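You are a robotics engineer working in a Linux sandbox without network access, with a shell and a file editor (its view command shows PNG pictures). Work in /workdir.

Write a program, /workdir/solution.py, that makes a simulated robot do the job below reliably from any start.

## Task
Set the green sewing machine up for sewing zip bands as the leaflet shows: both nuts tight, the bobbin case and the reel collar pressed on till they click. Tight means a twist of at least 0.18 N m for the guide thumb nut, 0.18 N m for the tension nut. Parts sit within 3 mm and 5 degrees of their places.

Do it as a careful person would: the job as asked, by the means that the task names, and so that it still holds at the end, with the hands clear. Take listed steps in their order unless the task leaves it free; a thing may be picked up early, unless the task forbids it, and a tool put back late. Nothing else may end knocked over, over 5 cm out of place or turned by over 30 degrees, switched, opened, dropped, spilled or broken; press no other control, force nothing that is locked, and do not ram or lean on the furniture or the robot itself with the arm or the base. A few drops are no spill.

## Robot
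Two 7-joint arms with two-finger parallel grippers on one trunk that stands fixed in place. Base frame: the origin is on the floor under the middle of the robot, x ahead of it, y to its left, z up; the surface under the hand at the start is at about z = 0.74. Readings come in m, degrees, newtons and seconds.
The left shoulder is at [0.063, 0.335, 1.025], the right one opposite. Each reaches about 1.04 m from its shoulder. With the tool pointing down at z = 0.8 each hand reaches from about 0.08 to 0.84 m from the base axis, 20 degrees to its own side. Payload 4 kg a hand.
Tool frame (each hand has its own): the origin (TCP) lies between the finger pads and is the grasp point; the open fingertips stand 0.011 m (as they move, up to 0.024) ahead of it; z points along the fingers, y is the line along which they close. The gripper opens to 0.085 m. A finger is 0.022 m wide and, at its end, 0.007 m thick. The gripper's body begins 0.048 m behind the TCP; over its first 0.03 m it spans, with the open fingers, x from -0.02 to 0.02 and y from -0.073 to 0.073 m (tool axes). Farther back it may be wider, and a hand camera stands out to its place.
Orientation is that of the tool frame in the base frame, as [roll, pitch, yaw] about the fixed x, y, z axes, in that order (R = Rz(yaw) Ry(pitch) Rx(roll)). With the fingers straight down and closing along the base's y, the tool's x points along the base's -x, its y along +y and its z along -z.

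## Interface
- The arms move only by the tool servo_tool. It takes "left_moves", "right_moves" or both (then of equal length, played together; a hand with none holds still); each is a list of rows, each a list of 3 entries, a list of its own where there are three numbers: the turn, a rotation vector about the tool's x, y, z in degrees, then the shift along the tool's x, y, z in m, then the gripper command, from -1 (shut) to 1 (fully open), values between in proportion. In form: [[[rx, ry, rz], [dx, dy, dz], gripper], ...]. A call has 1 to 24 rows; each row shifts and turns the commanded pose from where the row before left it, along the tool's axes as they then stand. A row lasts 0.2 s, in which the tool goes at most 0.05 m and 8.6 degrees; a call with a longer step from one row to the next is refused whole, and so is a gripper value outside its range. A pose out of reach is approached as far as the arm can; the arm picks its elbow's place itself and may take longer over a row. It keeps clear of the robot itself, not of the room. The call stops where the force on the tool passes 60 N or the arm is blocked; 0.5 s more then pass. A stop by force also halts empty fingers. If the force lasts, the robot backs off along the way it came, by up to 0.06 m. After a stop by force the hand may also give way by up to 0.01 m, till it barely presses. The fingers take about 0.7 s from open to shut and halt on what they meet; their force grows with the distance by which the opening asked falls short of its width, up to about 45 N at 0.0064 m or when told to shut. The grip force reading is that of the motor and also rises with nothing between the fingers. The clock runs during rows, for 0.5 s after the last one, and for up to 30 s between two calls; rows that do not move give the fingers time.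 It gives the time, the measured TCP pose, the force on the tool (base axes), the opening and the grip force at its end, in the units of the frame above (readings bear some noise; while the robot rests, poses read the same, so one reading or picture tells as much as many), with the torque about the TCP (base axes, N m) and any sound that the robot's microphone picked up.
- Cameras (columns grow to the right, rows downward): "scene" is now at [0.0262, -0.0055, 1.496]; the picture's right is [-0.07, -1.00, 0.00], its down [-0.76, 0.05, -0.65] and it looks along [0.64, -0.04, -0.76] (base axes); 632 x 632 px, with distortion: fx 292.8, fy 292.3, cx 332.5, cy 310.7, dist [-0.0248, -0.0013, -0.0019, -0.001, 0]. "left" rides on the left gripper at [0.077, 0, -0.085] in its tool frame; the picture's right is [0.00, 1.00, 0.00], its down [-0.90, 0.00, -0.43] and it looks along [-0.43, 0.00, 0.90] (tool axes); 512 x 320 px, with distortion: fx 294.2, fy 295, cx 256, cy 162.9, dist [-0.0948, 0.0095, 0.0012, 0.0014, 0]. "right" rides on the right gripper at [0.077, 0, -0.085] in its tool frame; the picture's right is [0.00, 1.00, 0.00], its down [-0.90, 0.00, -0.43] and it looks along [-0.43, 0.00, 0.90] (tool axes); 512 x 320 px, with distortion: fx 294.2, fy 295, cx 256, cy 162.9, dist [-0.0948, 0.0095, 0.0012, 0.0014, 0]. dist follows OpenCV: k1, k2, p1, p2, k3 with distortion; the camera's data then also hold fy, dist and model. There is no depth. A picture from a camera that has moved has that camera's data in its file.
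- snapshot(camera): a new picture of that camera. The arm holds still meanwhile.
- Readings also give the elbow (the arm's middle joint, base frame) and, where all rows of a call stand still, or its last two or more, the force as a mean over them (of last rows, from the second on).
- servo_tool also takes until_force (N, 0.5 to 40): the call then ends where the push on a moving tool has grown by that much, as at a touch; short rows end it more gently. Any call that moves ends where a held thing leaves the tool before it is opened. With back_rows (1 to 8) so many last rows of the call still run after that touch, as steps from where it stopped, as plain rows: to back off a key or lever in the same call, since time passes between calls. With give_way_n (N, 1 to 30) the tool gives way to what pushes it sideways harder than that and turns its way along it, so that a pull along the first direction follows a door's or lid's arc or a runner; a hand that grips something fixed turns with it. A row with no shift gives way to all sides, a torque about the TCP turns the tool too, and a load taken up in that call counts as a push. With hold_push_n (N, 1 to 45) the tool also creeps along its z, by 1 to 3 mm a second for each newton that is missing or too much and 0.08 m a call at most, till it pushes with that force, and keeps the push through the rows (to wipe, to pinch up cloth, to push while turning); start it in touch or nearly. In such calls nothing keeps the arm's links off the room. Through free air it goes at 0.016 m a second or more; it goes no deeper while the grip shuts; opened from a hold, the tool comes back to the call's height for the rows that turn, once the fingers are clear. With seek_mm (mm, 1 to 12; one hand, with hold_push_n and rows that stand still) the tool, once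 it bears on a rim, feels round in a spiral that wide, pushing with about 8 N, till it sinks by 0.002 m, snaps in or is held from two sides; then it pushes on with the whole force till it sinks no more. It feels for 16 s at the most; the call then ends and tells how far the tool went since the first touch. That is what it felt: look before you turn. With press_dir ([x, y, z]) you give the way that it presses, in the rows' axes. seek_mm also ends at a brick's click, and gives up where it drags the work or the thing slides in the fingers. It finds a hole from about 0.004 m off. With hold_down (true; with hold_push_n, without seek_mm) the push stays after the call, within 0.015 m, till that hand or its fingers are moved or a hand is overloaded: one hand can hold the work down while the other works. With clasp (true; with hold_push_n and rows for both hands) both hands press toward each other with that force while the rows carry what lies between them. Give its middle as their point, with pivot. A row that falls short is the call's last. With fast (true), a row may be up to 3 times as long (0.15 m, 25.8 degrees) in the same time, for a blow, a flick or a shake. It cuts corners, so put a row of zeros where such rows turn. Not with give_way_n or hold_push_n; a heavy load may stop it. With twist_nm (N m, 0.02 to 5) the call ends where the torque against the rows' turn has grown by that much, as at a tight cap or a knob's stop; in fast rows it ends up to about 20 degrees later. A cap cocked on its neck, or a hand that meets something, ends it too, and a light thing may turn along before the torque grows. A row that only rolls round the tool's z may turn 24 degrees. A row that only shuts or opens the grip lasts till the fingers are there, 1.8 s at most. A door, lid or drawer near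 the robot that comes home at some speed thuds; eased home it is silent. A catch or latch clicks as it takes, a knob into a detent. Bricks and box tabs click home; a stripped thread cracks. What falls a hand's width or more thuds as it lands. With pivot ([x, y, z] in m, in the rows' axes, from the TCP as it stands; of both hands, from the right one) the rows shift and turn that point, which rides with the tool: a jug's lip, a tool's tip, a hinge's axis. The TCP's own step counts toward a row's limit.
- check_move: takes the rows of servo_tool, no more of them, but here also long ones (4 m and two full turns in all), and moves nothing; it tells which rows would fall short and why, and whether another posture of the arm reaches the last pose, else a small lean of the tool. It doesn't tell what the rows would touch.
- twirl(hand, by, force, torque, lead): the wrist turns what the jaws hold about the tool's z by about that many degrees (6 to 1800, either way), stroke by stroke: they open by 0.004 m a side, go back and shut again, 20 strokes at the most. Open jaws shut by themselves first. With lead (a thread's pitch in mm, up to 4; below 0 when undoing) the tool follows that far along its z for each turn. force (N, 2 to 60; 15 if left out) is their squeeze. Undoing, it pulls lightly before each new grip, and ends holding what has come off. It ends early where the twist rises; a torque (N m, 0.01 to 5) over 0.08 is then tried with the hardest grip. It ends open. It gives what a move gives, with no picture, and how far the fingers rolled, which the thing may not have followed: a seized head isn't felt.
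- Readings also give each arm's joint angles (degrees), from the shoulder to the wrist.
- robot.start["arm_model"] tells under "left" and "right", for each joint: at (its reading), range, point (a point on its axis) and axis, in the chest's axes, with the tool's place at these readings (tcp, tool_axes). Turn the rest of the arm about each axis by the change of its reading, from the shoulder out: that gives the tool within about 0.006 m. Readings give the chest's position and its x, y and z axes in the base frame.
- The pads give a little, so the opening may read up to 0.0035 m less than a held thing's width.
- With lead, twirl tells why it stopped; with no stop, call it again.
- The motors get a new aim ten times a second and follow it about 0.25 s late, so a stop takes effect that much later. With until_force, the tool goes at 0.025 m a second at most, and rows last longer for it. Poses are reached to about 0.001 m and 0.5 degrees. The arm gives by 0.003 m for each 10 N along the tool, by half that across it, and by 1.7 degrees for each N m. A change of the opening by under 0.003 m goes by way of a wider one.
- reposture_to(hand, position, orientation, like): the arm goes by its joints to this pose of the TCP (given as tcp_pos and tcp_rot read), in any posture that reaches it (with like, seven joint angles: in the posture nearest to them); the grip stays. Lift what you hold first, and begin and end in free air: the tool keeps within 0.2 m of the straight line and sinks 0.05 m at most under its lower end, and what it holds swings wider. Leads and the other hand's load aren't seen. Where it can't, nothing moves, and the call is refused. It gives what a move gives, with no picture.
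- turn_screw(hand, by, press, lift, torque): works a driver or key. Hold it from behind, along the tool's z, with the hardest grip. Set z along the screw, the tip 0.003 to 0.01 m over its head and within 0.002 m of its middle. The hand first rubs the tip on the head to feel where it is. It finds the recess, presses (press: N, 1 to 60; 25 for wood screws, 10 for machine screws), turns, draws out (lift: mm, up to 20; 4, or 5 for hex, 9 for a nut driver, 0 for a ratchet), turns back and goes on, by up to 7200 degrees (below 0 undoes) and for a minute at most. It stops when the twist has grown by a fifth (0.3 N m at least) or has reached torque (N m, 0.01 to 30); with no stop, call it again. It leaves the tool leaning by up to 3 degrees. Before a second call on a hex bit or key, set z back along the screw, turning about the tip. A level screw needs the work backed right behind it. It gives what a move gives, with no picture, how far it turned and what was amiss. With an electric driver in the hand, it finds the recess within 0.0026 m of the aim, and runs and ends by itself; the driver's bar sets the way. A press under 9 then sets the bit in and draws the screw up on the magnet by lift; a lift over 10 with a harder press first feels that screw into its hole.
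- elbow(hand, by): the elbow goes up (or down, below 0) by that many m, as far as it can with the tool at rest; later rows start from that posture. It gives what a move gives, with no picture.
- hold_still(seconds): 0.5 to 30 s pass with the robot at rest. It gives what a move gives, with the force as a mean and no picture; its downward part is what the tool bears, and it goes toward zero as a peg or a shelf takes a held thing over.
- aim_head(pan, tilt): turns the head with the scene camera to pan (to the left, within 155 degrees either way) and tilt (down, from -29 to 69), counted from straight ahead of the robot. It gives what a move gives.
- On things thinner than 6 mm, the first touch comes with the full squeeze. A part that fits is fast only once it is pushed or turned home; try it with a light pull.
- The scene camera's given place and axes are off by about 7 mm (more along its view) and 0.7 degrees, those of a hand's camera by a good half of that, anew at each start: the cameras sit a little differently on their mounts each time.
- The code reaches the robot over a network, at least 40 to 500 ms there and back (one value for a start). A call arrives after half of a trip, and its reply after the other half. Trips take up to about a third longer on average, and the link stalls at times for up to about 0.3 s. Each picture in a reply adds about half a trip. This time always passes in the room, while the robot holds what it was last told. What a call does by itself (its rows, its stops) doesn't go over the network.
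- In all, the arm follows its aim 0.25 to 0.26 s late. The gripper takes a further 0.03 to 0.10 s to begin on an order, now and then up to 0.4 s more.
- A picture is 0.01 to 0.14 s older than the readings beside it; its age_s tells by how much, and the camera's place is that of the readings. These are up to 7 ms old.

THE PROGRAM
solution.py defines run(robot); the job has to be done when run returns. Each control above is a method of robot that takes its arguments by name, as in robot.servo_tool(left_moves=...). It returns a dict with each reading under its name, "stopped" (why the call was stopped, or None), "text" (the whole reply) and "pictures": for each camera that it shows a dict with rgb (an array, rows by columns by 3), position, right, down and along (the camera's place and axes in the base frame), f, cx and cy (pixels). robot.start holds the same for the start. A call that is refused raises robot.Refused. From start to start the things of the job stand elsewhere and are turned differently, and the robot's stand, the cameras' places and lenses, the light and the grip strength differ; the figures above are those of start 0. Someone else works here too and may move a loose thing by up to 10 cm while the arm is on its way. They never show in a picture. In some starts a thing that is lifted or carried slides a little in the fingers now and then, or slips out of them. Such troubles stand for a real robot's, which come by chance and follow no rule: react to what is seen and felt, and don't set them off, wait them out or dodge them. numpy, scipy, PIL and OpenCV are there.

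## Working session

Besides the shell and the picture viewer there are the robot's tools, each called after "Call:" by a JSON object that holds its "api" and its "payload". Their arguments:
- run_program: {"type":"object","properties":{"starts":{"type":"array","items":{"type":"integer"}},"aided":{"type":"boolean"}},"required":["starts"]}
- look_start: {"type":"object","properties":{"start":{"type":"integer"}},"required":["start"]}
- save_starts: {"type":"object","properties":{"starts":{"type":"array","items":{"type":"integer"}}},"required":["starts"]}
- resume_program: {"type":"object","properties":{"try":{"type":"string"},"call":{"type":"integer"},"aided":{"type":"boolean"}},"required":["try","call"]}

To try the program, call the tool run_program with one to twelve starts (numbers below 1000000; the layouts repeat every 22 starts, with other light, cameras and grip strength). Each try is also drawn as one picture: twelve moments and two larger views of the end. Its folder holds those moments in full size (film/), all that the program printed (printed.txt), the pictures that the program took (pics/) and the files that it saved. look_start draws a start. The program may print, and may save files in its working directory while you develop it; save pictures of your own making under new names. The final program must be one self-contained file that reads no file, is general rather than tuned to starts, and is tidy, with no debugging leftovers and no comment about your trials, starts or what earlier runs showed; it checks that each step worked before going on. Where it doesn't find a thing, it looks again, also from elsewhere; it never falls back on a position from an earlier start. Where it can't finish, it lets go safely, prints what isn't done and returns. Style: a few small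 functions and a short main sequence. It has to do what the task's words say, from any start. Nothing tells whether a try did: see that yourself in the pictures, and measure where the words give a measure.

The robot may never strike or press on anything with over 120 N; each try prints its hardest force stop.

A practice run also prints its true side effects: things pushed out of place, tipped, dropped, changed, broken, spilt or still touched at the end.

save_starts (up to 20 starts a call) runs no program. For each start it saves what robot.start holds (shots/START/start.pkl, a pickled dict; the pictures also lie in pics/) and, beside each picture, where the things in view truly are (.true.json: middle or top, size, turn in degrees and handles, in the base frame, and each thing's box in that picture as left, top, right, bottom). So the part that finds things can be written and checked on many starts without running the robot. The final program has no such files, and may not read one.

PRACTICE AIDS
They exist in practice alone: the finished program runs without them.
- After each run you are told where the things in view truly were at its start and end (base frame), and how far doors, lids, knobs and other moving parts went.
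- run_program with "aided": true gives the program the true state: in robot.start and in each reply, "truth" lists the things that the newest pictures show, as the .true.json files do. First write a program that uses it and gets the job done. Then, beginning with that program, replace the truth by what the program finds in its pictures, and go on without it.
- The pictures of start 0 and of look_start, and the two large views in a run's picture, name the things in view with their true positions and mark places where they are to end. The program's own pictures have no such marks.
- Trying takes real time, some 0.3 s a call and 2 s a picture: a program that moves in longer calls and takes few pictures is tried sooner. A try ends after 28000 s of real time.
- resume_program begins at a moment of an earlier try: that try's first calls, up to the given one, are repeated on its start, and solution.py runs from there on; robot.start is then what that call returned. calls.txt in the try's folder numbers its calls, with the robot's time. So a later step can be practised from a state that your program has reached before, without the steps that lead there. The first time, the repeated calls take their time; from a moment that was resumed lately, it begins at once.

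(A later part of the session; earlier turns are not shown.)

```bash
cd /workdir && ls -la . src dev
```

```text
.:
total 92
drwxr-xr-x  9 agent agent  4096 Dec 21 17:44 .
drwxr-xr-x 22 root  root   4096 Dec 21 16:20 ..
drwxr-xr-x  2 agent agent  4096 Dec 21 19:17 dev
drwxr-xr-x  2 agent agent  4096 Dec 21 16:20 pics
drwxr-xr-x 68 agent agent  4096 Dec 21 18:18 runs
drwxr-xr-x 24 agent agent  4096 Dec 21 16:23 shots
-rw-r--r--  1 agent agent 49100 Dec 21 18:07 solution.py
drwxr-xr-x  2 agent agent  4096 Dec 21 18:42 src
drwxr-xr-x  3 agent agent  4096 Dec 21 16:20 start0
drwxr-xr-x  2 agent agent  4096 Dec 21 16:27 v

dev:
total 408
drwxr-xr-x 2 agent agent   4096 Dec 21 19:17 .
drwxr-xr-x 9 agent agent   4096 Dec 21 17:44 ..
-rw-r--r-- 1 agent agent 203234 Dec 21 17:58 R.pkl
-rw-r--r-- 1 agent agent   2346 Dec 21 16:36 ba.py
-rw-r--r-- 1 agent agent   1678 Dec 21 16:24 base0.py
-rw-r--r-- 1 agent agent   3121 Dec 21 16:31 base1.py
-rw-r--r-- 1 agent agent   3860 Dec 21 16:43 base2.py
-rw-r--r-- 1 agent agent   5930 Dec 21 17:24 base3.py
-rw-r--r-- 1 agent agent    186 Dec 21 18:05 build.py
-rw-r--r-- 1 agent agent  10770 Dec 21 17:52 cal.pkl
-rw-r--r-- 1 agent agent   1343 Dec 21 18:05 collect.py
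-rw-r--r-- 1 agent agent    922 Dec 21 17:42 data.py
-rw-r--r-- 1 agent agent   1663 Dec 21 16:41 geo.pkl
-rw-r--r-- 1 agent agent   6120 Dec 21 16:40 geo.py
-rw-r--r-- 1 agent agent   1067 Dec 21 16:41 geo2.py
-rw-r--r-- 1 agent agent    914 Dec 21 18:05 hooks.py
-rw-r--r-- 1 agent agent   1164 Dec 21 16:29 kin0.py
-rw-r--r-- 1 agent agent   1756 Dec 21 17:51 lib.py
-rw-r--r-- 1 agent agent   2017 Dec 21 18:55 lib2.py
-rw-r--r-- 1 agent agent   1937 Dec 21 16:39 meas.py
-rw-r--r-- 1 agent agent    705 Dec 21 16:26 mont.py
-rw-r--r-- 1 agent agent    449 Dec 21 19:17 t0.py
-rw-r--r-- 1 agent agent   1878 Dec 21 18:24 t_avg.py
-rw-r--r-- 1 agent agent   1661 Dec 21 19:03 t_close.py
-rw-r--r-- 1 agent agent   1946 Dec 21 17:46 t_col.py
-rw-r--r-- 1 agent agent   1069 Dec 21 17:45 t_crops.py
-rw-r--r-- 1 agent agent   1182 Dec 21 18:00 t_dims.py
-rw-r--r-- 1 agent agent   1980 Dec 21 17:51 t_find.py
-rw-r--r-- 1 agent agent    413 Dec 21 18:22 t_gal.py
-rw-r--r-- 1 agent agent    429 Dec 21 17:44 t_machine.py
-rw-r--r-- 1 agent agent    900 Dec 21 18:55 t_one.py
-rw-r--r-- 1 agent agent   1835 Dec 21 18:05 t_plan.py
-rw-r--r-- 1 agent agent    684 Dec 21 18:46 t_recal.py
-rw-r--r-- 1 agent agent   1183 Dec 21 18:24 t_rims.py
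-rw-r--r-- 1 agent agent   1535 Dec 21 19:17 t_survey.py
-rw-r--r-- 1 agent agent  55145 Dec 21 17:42 truth.pkl

src:
total 68
drwxr-xr-x 2 agent agent  4096 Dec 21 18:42 .
drwxr-xr-x 9 agent agent  4096 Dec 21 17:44 ..
-rw-r--r-- 1 agent agent  7732 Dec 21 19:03 a_geometry.py
-rw-r--r-- 1 agent agent 12597 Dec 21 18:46 b_camera.py
-rw-r--r-- 1 agent agent 16340 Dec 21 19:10 c_parts.py
-rw-r--r-- 1 agent agent 11649 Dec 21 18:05 d_arm.py
-rw-r--r-- 1 agent agent  5677 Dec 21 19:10 e_bench.py
```

```bash
cd /workdir && cat src/a_geometry.py src/b_camera.py
```

```text
"""Sets the green sewing machine up for zip bands, in the order of its leaflet.

Lengths are in mm, angles in degrees, poses are 4 x 4 matrices in the base frame.
"""
import functools
import itertools
from dataclasses import dataclass, replace

import cv2
import numpy as np
from scipy.sparse.csgraph import dijkstra
from scipy.spatial.transform import Rotation

TABLE = 740.0
UP = np.array([0.0, 0.0, 1.0])


class Trouble(Exception):
    """A step did not work."""


# ---------------------------------------------------------------- geometry

def turn(vector):
    return Rotation.from_rotvec(np.radians(vector)).as_matrix()


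def turn_vector(matrix):
    return np.degrees(Rotation.from_matrix(matrix).as_rotvec())


def pose(position=(0, 0, 0), rotation=(0, 0, 0)):
    """A pose from a position and a rotation vector or matrix."""
    result = np.eye(4)
    result[:3, :3] = rotation if np.ndim(rotation) == 2 else turn(rotation)
    result[:3, 3] = position
    return result


def apply(frame, points):
    return np.asarray(points) @ frame[:3, :3].T + frame[:3, 3]


def raised(frame, height):
    return pose(UP * height) @ frame


def inverse(frame):
    return np.linalg.inv(frame)


def length(vectors):
    return np.linalg.norm(vectors, axis=-1)


def tilt(frame):
    return np.degrees(np.arccos(np.clip(frame[2, 2], -1, 1)))


def ring(radius, z, centre=(0, 0), count=32):
    angle = np.arange(count) * 2 * np.pi / count
    return np.c_[centre[0] + radius * np.cos(angle), centre[1] + radius * np.sin(angle), np.full(count, z)]


def circle(radius, z, centre=(0, 0)):
    """Rows of points and directions along a level circle."""
    out = ring(1, 0, count=int(10 + 1.2 * radius))
    return np.c_[radius * out + [*centre, z], np.cross(UP, out)]


def corners(*ranges):
    return np.array(list(itertools.product(*ranges)), float)


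@dataclass
class Solid:
    """A box or, with a radius, a cylinder, which may narrow upward by taper per mm or have a bore."""
    frame: np.ndarray
    half: np.ndarray
    radius: float = 0.0
    taper: float = 0.0
    bore: float = -np.inf

    def moved(self, frame):
        return replace(self, frame=frame @ self.frame)

    def distance(self, points):
        local = (points - self.frame[:3, 3]) @ self.frame[:3, :3]
        x, y, z = np.moveaxis(np.abs(local) - self.half, -1, 0)
        if self.radius:
            out = np.hypot(local[..., 0], local[..., 1])
            side = np.maximum(out - self.radius + self.taper * local[..., 2], self.bore - out)
        else:
            side = np.hypot(np.maximum(x, 0), np.maximum(y, 0)) + np.minimum(np.maximum(x, y), 0)
        return np.hypot(np.maximum(side, 0), np.maximum(z, 0)) + np.minimum(np.maximum(side, z), 0)

    def edges(self):
        """Rows of points and directions along its edges."""
        if self.radius:
            rows = [circle(self.radius - self.taper * z, z) for z in (-self.half[2], self.half[2])]
        else:
            rows = []
            for axis, half in zip(np.eye(3), self.half):
                count = round(half / 3)
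                spans = [np.linspace(-half, half, 2 * count + 1)[1::2] if along else (-other, other)
                         for along, other in zip(axis, self.half)]
                rows += [np.r_[point, axis] for point in corners(*spans)]
        rows = np.vstack(rows)
        return np.c_[apply(self.frame, rows[:, :3]), rows[:, 3:] @ self.frame[:3, :3].T]

    def hides(self, eye, points):
        back = inverse(self.frame)
        start = apply(back, points)
        way = apply(back, eye) - start + 1e-9
        half = self.half - 0.5
        a, b = (-half - start) / way, (half - start) / way
        enter, leave = np.minimum(a, b).max(-1), np.maximum(a, b).min(-1)
        return (enter < leave) & (leave > 0) & (enter < 1)


def box(xs, ys, zs):
    ranges = np.array([xs, ys, zs], float)
    return Solid(pose(ranges.mean(1)), np.ptp(ranges, axis=1) / 2)


def rod(radius, zs, centre=(0, 0), **more):
    return Solid(pose([*centre, np.mean(zs)]), np.array([radius, radius, np.ptp(zs) / 2]), radius, **more)


# ---------------------------------------------------------------- the machine
# Its frame lies on the table under the middle of the bed: x to the right, y to the back.

BED = 35.7
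BAY, PIN, STUD = (-128, 5), (-28, -60), (4, -60)
TOP_POST, CONE_POST, REEL_POST = (5.4, 14.6), (222, 20), (-222, -35)
BOLTS = corners((-248, 248), (-82, 82))
BODY = [
    box((-260, 260), (-94, 94), (0, 10)),
    box((-180, 180), (-88, -29), (10, BED)), box((-180, 180), (39, 88), (10, BED)),
    box((-180, -162), (-88, 88), (10, BED)), box((-94, 180), (-88, 88), (10, BED)),
    box((-87, -35), (-13, 43), (110, 215)), box((-35, 100), (-8.5, 40), (150, 206)),
    box((85, 152), (-20, 52), (BED, 210)), box((150, 172), (-17, 49), (142, 208)),
]
CONTROLS = [rod(9, (215, 228), (-67, 20)), box((-65, -55), (-36, -13), (174, 186)),
            box((-75, -50), (-5, 30), (BED, 110)), box((108, 136), (-31, -20), (101, 129))]
POSTS = [rod(3, (BED, 47), PIN), rod(3, (BED, 56), STUD), rod(3, (211, 254), TOP_POST),
         rod(5, (16, 88), CONE_POST), rod(5, (14, 60), REEL_POST)] + [rod(6, (10, 14), bolt) for bolt in BOLTS]
SEATS = [rod(11, (206, 211), TOP_POST), rod(10, (10, 16), CONE_POST), rod(32, (10, 14), REEL_POST),
         rod(20.4, (10, 18.5), BAY)]


# ---------------------------------------------------------------- the hand

def fingertip(opening):
    """How far the fingertips stand ahead of the TCP."""
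    return np.sqrt(57.5 ** 2 - (opening / 2 - 5.5) ** 2) - 33.2


def linkage(opening):
    """The outer joints (y, z) of a finger's linkage, from the palm outward."""
    swing = np.arccos((opening / 2 - 5.5) / 57.5) - 0.99
    elbow = np.array([30.6 + 31.7 * np.cos(swing), -83.7 + 31.7 * np.sin(swing)])
    return elbow, np.array([opening / 2 + 25.7, fingertip(opening) - 51])


def hand_spheres(opening):
    """Rows (x, y, z, radius) that cover hand and wrist; the first FINGER_SPHERES are the pads."""
    face, tip = opening / 2, fingertip(opening)
    elbow, knuckle = linkage(opening)
    pads = [(x, face + y, tip - 2.5, 2.5) for x in (-8.5, 0, 8.5) for y in (2.5, 5)]
    pads += [(x, face + 6.5, tip - z, 6.5) for x in (-4.5, 4.5) for z in (11, 20, 29)]
    links = [(x, *(elbow + (knuckle - elbow) * t), 9) for x in (-7, 7) for t in (0, 0.33, 0.67, 1)]
    links += [(x, face + 15, tip - 40, 10) for x in (-8, 8)]
    links += [(x, 14 + face * t, -75 + (tip + 30) * t, 9) for x in (-10, 10) for t in (0.3, 0.7)]
    links += [(0, 40, -80, 16), (0, 12, -100, 30), (50, 30, -151, 20), (66, 25, -151, 17)]
    body = [(-42, 0, -94, 15), (-42, 0, -110, 15), (81, 0, -98, 22), (55, 0, -115, 18), (64, 0, -151, 18)]
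    body += [(0, 0, -z, 39) for z in (115, 140, 165, 190, 215)] + [(0, 0, -z, 49) for z in (255, 282, 310)]
    mirror = np.array([1, -1, 1, 1])
    return np.vstack([pads, pads * mirror, links, links * mirror, body])


FINGER_SPHERES = 24


def finger_outlines(opening):
    """Convex point sets that cover what the hand's camera sees of the fingers."""
    face, tip = opening / 2, fingertip(opening)
    elbow, knuckle = linkage(opening)
    pad = np.vstack([corners((-11, 11), (face, face + 8), (tip, tip - 38)),
                     corners((-11, 11), [face + 14], (tip - 6, tip - 38))])
    links = np.vstack([corners((-19, 19), (face + 1, face + 14), [tip - 37]), corners((-19, 19), [5], [-72]),
                       corners((-15, 15), [face + 16], [tip - 26]),
                       corners((-15, 15), [knuckle[0] + 8], [knuckle[1] + 7]),
                       corners((-15, 15), [elbow[0] + 9], [max(elbow[1], -75)])])
    return [piece * [1, side, 1] for piece in (pad, links) for side in (1, -1)]


# ---------------------------------------------------------------- pictures

@dataclass
class Camera:
    """What is learnt about a hand's camera: its pose on the tool and how it shows the table's wood."""
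    mount: np.ndarray
    wood: np.ndarray = None


class Shot:
    """A picture of a hand's camera with the tool pose that it was taken from."""

    def __init__(self, picture, camera, tool, opening):
        self.camera, self.tool = camera, tool
        self.rgb = picture["rgb"].astype(np.float32)
        self.focal = np.array([picture["f"], picture["fy"]])
        self.centre = np.array([picture["cx"], picture["cy"]])
        self.lens = np.array(picture["dist"], float)
        self.clear = np.zeros(self.rgb.shape[:2], np.uint8)
        self.clear[2:-2, 2:-2] = 1
        for piece in finger_outlines(opening):
            hull = cv2.convexHull(self.project(apply(tool, piece)).round().astype(np.int32))
            cv2.fillConvexPoly(self.clear, hull, 0)
        self.clear = cv2.erode(self.clear, np.ones((7, 7), np.uint8))

    @property
    def frame(self):
        return self.tool @ self.camera.mount

    @property
    def eye(self):
        return self.frame[:3, 3]

    def project(self, points):
        frame = self.frame
        local = (points - frame[:3, 3]) @ frame[:3, :3]
        flat = local[..., :2] / np.maximum(local[..., 2:], 1.0)
        r2 = np.minimum((flat ** 2).sum(-1, keepdims=True), 2.0)
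        k1, k2, p1, p2 = self.lens[:4]
        skew = np.array([p2, p1])
        bent = flat * (1 + k1 * r2 + k2 * r2 ** 2 + 2 * (flat @ skew)[..., None]) + skew * r2
        return bent * self.focal + self.centre

    def on_level(self, pixels, z):
        """Where the rays through these pixels come down to the height z."""
        bent = (np.reshape(pixels, (-1, 1, 2)) - self.centre) / self.focal
        flat = cv2.undistortPoints(bent, np.eye(3), self.lens)[:, 0]
        rays = np.c_[flat, np.ones(len(flat))] @ self.frame[:3, :3].T
        return self.eye + rays * ((z - self.eye[2]) / np.minimum(rays[:, 2], -0.05))[:, None]

    def colours(self):
        """Maps from 0 to 1 of how much each pixel shows each material."""
        redness, blueness, light = log_colour(cv2.GaussianBlur(self.rgb, (0, 0), 0.7))
        redness, blueness = redness - self.camera.wood[0], blueness - self.camera.wood[1]
        tint = -redness - 0.38 * blueness - 0.1
        wood = (abs(redness) < 0.08) & (abs(blueness) < 0.2) & (self.clear > 0)
        green = (tint > 0.1) & (abs(blueness - 0.31) < 0.08) & (self.clear > 0)
        light = light - np.median(np.r_[light[wood], light[green] - 0.15, np.median(light)])
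        grey = ramp(redness, -0.08, -0.16) * ramp(tint, 0.11, 0.06) * ramp(blueness, 0.62, 0.52)
        ripple = cv2.GaussianBlur(np.maximum(cv2.GaussianBlur(light, (0, 0), 3) - light, 0), (0, 0), 1.5)
        maps = dict(grey=grey, black=grey * ramp(light, 0.1, -0.4), metal=grey * ramp(light, -0.6, -0.25),
                    cream=grey * ramp(light, -0.4, -0.1) * ramp(blueness, 0.42, 0.34),
                    red=ramp(redness, 0.15, 0.3) * ramp(blueness, -0.05, 0.08),
                    blue=ramp(blueness, 0.48, 0.6) * ramp(redness, -0.3, -0.4),
                    brass=ramp(tint, -0.02, 0.06) * ramp(blueness, 0.0, -0.15),
                    wire=0.6 * ramp(redness, 0.05, -0.2) + 0.8 * ramp(ripple, 0, 0.25),
                    wood=ramp(abs(redness), 0.14, 0.08) * ramp(tint, 0.0, -0.04))
        return {name: (values * self.clear).astype(np.float32) for name, values in maps.items()}

    def grain(self):
        """The direction across the picture's edges as a vector of twice the angle, near 0 where there is no edge."""
        down, right = np.gradient(cv2.GaussianBlur(self.rgb, (0, 0), 0.6), axis=(0, 1))
        xx, yy, xy = (right * right).sum(-1), (down * down).sum(-1), (right * down).sum(-1)
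        scale = self.clear / (cv2.dilate(xx + yy, np.ones((5, 5))) + 8)
        return cv2.GaussianBlur(np.dstack([(xx - yy) * scale, 2 * xy * scale]), (0, 0), 0.9)

    def sees(self, points, solids=()):
        seen = read(self.clear, self.project(points), cv2.INTER_NEAREST) > 0
        for solid in solids:
            seen &= ~solid.hides(self.eye, points)
        return seen


def ramp(values, zero, one):
    return np.clip((values - zero) / (one - zero), 0, 1)


def log_colour(rgb):
    red, green, blue = np.moveaxis(np.log(rgb + 4), -1, 0)
    return red - green, blue - green, green


def learn_wood(shots):
    """Sets the colour of the table's wood for the camera of these shots; other colours count from it."""
    redness, blueness, _ = log_colour(np.vstack([shot.rgb[shot.clear > 0][::7] for shot in shots]))
    brown = (redness > 0.15) & (redness < 0.7) & (blueness < -0.2)
    shots[0].camera.wood = np.median(redness[brown]), np.median(blueness[brown])


def read(image, pixels, interpolation=cv2.INTER_LINEAR):
    """The image's values at an array of pixels of any shape; 0 outside."""
    flat = np.clip(pixels, -9, 9999).astype(np.float32).reshape(len(pixels), -1, 2)
    values = cv2.remap(image, flat, None, interpolation)
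    return values.reshape(pixels.shape[:-1] + image.shape[2:])


def edge_offsets(strength, steps, reach):
    """Picks a peak in each row of edge strengths, favouring near ones; gives its offset and strength."""
    inner = strength[:, 1:-1]
    peaks = inner * ((inner >= strength[:, 2:]) & (inner > strength[:, :-2]))
    best = np.argmax(peaks * np.exp(-(steps[1:-1] / reach) ** 2), axis=1) + 1
    a, b, c = (strength[np.arange(len(best)), best + i] for i in (-1, 0, 1))
    fine = np.clip(0.5 * (a - c) / np.minimum(a - 2 * b + c, -1e-6), -1, 1)
    return steps[best] + fine * (steps[1] - steps[0]), b * (peaks.max(1) > 0)


def slopes(image, pixels, normals, reach):
    """The image's change per pixel along the normals, out to reach on both sides."""
    steps = np.arange(-reach - 1, reach + 1.01, 0.5)
    line = pixels[:, None] + normals[:, None] * steps[:, None]
    sideways = (normals[:, ::-1] * [1, -1])[:, None]
    profile = sum(read(image, line + k * sideways, cv2.INTER_CUBIC) for k in (-1, 0, 1)) / 3
    return profile[:, 2:] - profile[:, :-2], steps[1:-1]


def robust_step(jacobian, offsets, weights, spread, prior, slack):
    """The change of the unknowns that best explains the offsets, and draws them by prior within slack."""
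    step = np.zeros(len(prior))
    for _ in range(6):
        w = weights / (1 + ((offsets - jacobian @ step) / spread) ** 2)
        step = np.linalg.solve(jacobian.T @ (jacobian * w[:, None]) + np.diag(slack ** -2.0),
                               jacobian.T @ (w * offsets) + prior / slack ** 2)
    return step


def pixel_shifts(shot, points, normals, frame):
    """How far the points' pixels go along the normals per mm and per degree that frame moves in itself."""
    local, base = apply(inverse(frame), points), shot.project(points)
    moves = list(np.eye(3)) + [np.cross(axis, local) * np.pi / 180 for axis in np.eye(3)]
    return np.stack([((shot.project(apply(frame, local + 0.01 * move)) - base) * normals).sum(1) / 0.01
                     for move in moves], axis=1)


# ---------------------------------------------------------------- finding the machine

def greenness(shot):
    redness, blueness, _ = log_colour(shot.rgb)
    return ramp(redness - shot.camera.wood[0], -0.12, -0.34) * ramp(blueness - shot.camera.wood[1], 0.52, 0.42)


def rough_machine(shots):
    """The bed is the long patch that is green from every side."""
    grid = np.stack(np.meshgrid(np.arange(250, 1000, 4.0), np.arange(-560, 560, 4.0), [TABLE + BED]), -1)[:, :, 0]
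    seen = np.array([shot.sees(grid) for shot in shots])
    green = np.array([read(greenness(shot), shot.project(grid)) > 0.5 for shot in shots]) & seen
    patch = ((green.sum(0) > 0.75 * seen.sum(0)) & (seen.sum(0) >= 3)).astype(np.float32)
    best = (0, None)
    for yaw in range(-135, -44, 3):
        axes = turn([0, 0, yaw])
        local = np.abs(np.stack(np.meshgrid(*[np.arange(-220, 221, 4.0)] * 2, [0]), -1)[:, :, 0] @ axes)
        outside = np.maximum(local[..., 0] - 180, local[..., 1] - 88)
        kernel = (outside < 0) / np.sum(outside < 0) - (abs(outside - 15) < 15) / np.sum(abs(outside - 15) < 15)
        match = cv2.filter2D(patch, -1, kernel, borderType=cv2.BORDER_CONSTANT)
        if match.max() > best[0]:
            best = (match.max(), pose([*grid.reshape(-1, 3)[match.argmax(), :2], TABLE], axes))
    if best[0] < 0.4:
        raise Trouble("the sewing machine is not in sight")
    return best[1]


def machine_edges(eye):
    """Sharp edges of the machine as seen from eye, in its frame: points, directions, and +1 or -1 where
    it is known that the picture gets brighter or darker outward."""
    def loop(points, per_side, sign):
        ways = np.roll(points, -1, 0) - points
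        share = (np.arange(per_side)[:, None, None] + 0.5) / per_side
        return np.c_[(points + share * ways).reshape(-1, 3), np.tile(ways, (per_side, 1)),
                     np.full(per_side * len(points), sign)]

    def square(centre, half, z):
        return np.c_[centre + half * np.array([[-1, -1], [1, -1], [1, 1], [-1, 1]]), np.full(4, z)]

    rows = [loop(square((0, 0), np.array([180, 88]), BED), 30, 0), loop(square(BAY, 33.75, BED), 12, 1),
            loop(ring(32.1, 14, REEL_POST), 1, 0)]
    rows += [loop(ring(5.9, 13.7, bolt, 8), 1, 0) for bolt in BOLTS]
    for centre, radius, zs in ((REEL_POST, 5, (25, 55)), (CONE_POST, 5, (30, 75)), (TOP_POST, 3, (222, 245))):
        aside = np.cross(UP, np.r_[centre, 0] - eye)
        for side in (-1, 1):
            rows += [[*(np.r_[centre, z] + aside * side * radius / length(aside)), *UP, 0] for z in np.linspace(*zs, 8)]
    rows = np.vstack(rows)
    return rows[:, :3], rows[:, 3:6] / length(rows[:, 3:6])[:, None], rows[:, 6]


def fit_machine(shots, machine):
    """Fits the machine's pose and both cameras' mounts to the machine's edges in all the shots."""
    cameras = list({id(shot.camera): shot.camera for shot in shots}.values())
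    slack = np.r_[50, 50, 1e-3, 1e-3, 1e-3, 10, np.tile([4, 4, 6, 0.5, 0.5, 0.5], len(cameras))]
    moved = np.zeros(len(slack))
    for reach in (16, 10, 6, 4, 3, 2, 2):
        solids, equations = [solid.moved(machine) for solid in BODY], []
        for shot in shots:
            eye = apply(inverse(machine), shot.eye)
            points, ways, signs = machine_edges(eye)
            if reach > 5:
                points, ways, signs = points[:120], ways[:120], signs[:120]
                points[np.cross(ways, eye - points)[:, 2] < 0, 2] = 10
            points, ahead = apply(machine, points), apply(machine, points + ways)
            seen = shot.sees(points, solids)
            if seen.sum() < 10:
                continue
            points, pixels, signs = points[seen], shot.project(points[seen]), signs[seen, None]
            along = shot.project(ahead[seen]) - pixels
            normals = along[:, ::-1] * [-1, 1] / length(along)[:, None]
            if reach > 5:
                change, steps = slopes(greenness(shot), pixels, normals, reach)
                strength = np.maximum(-60 * change, 0)
            else:
                change, steps = slopes(shot.rgb, pixels, normals, reach)
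                strength = np.where(signs == 0, length(change), np.maximum(signs * change.sum(-1) / 1.7, 0))
            offsets, strength = edge_offsets(strength, steps, reach)
            jacobian = np.zeros((len(points), len(slack)))
            jacobian[:, :6] = pixel_shifts(shot, points, normals, machine)
            column = 6 + 6 * [camera is shot.camera for camera in cameras].index(True)
            jacobian[:, column:column + 6] = -pixel_shifts(shot, points, normals, shot.frame)
            equations.append(np.c_[jacobian, offsets, np.clip(strength / 12 - 0.2, 0, 1)])
        equations = np.vstack(equations)
        jacobian, offsets, weights = equations[:, :-2], equations[:, -2], equations[:, -1]
        step = robust_step(jacobian, offsets, weights * 4, 0.2 * reach, -moved, slack)
        moved += step
        machine = machine @ pose(step[:3], step[3:6])
        for camera, change in zip(cameras, step[6:].reshape(-1, 6)):
            camera.mount = camera.mount @ pose(change[:3], change[3:])
    misfit = np.median(abs(offsets[weights > 0.3]))
    if misfit > 0.8:
        raise Trouble("the sewing machine's edges do not fit")
    DEBUG.update(moved=moved, misfit=misfit, n=(weights > 0.3).sum())
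    return machine
```

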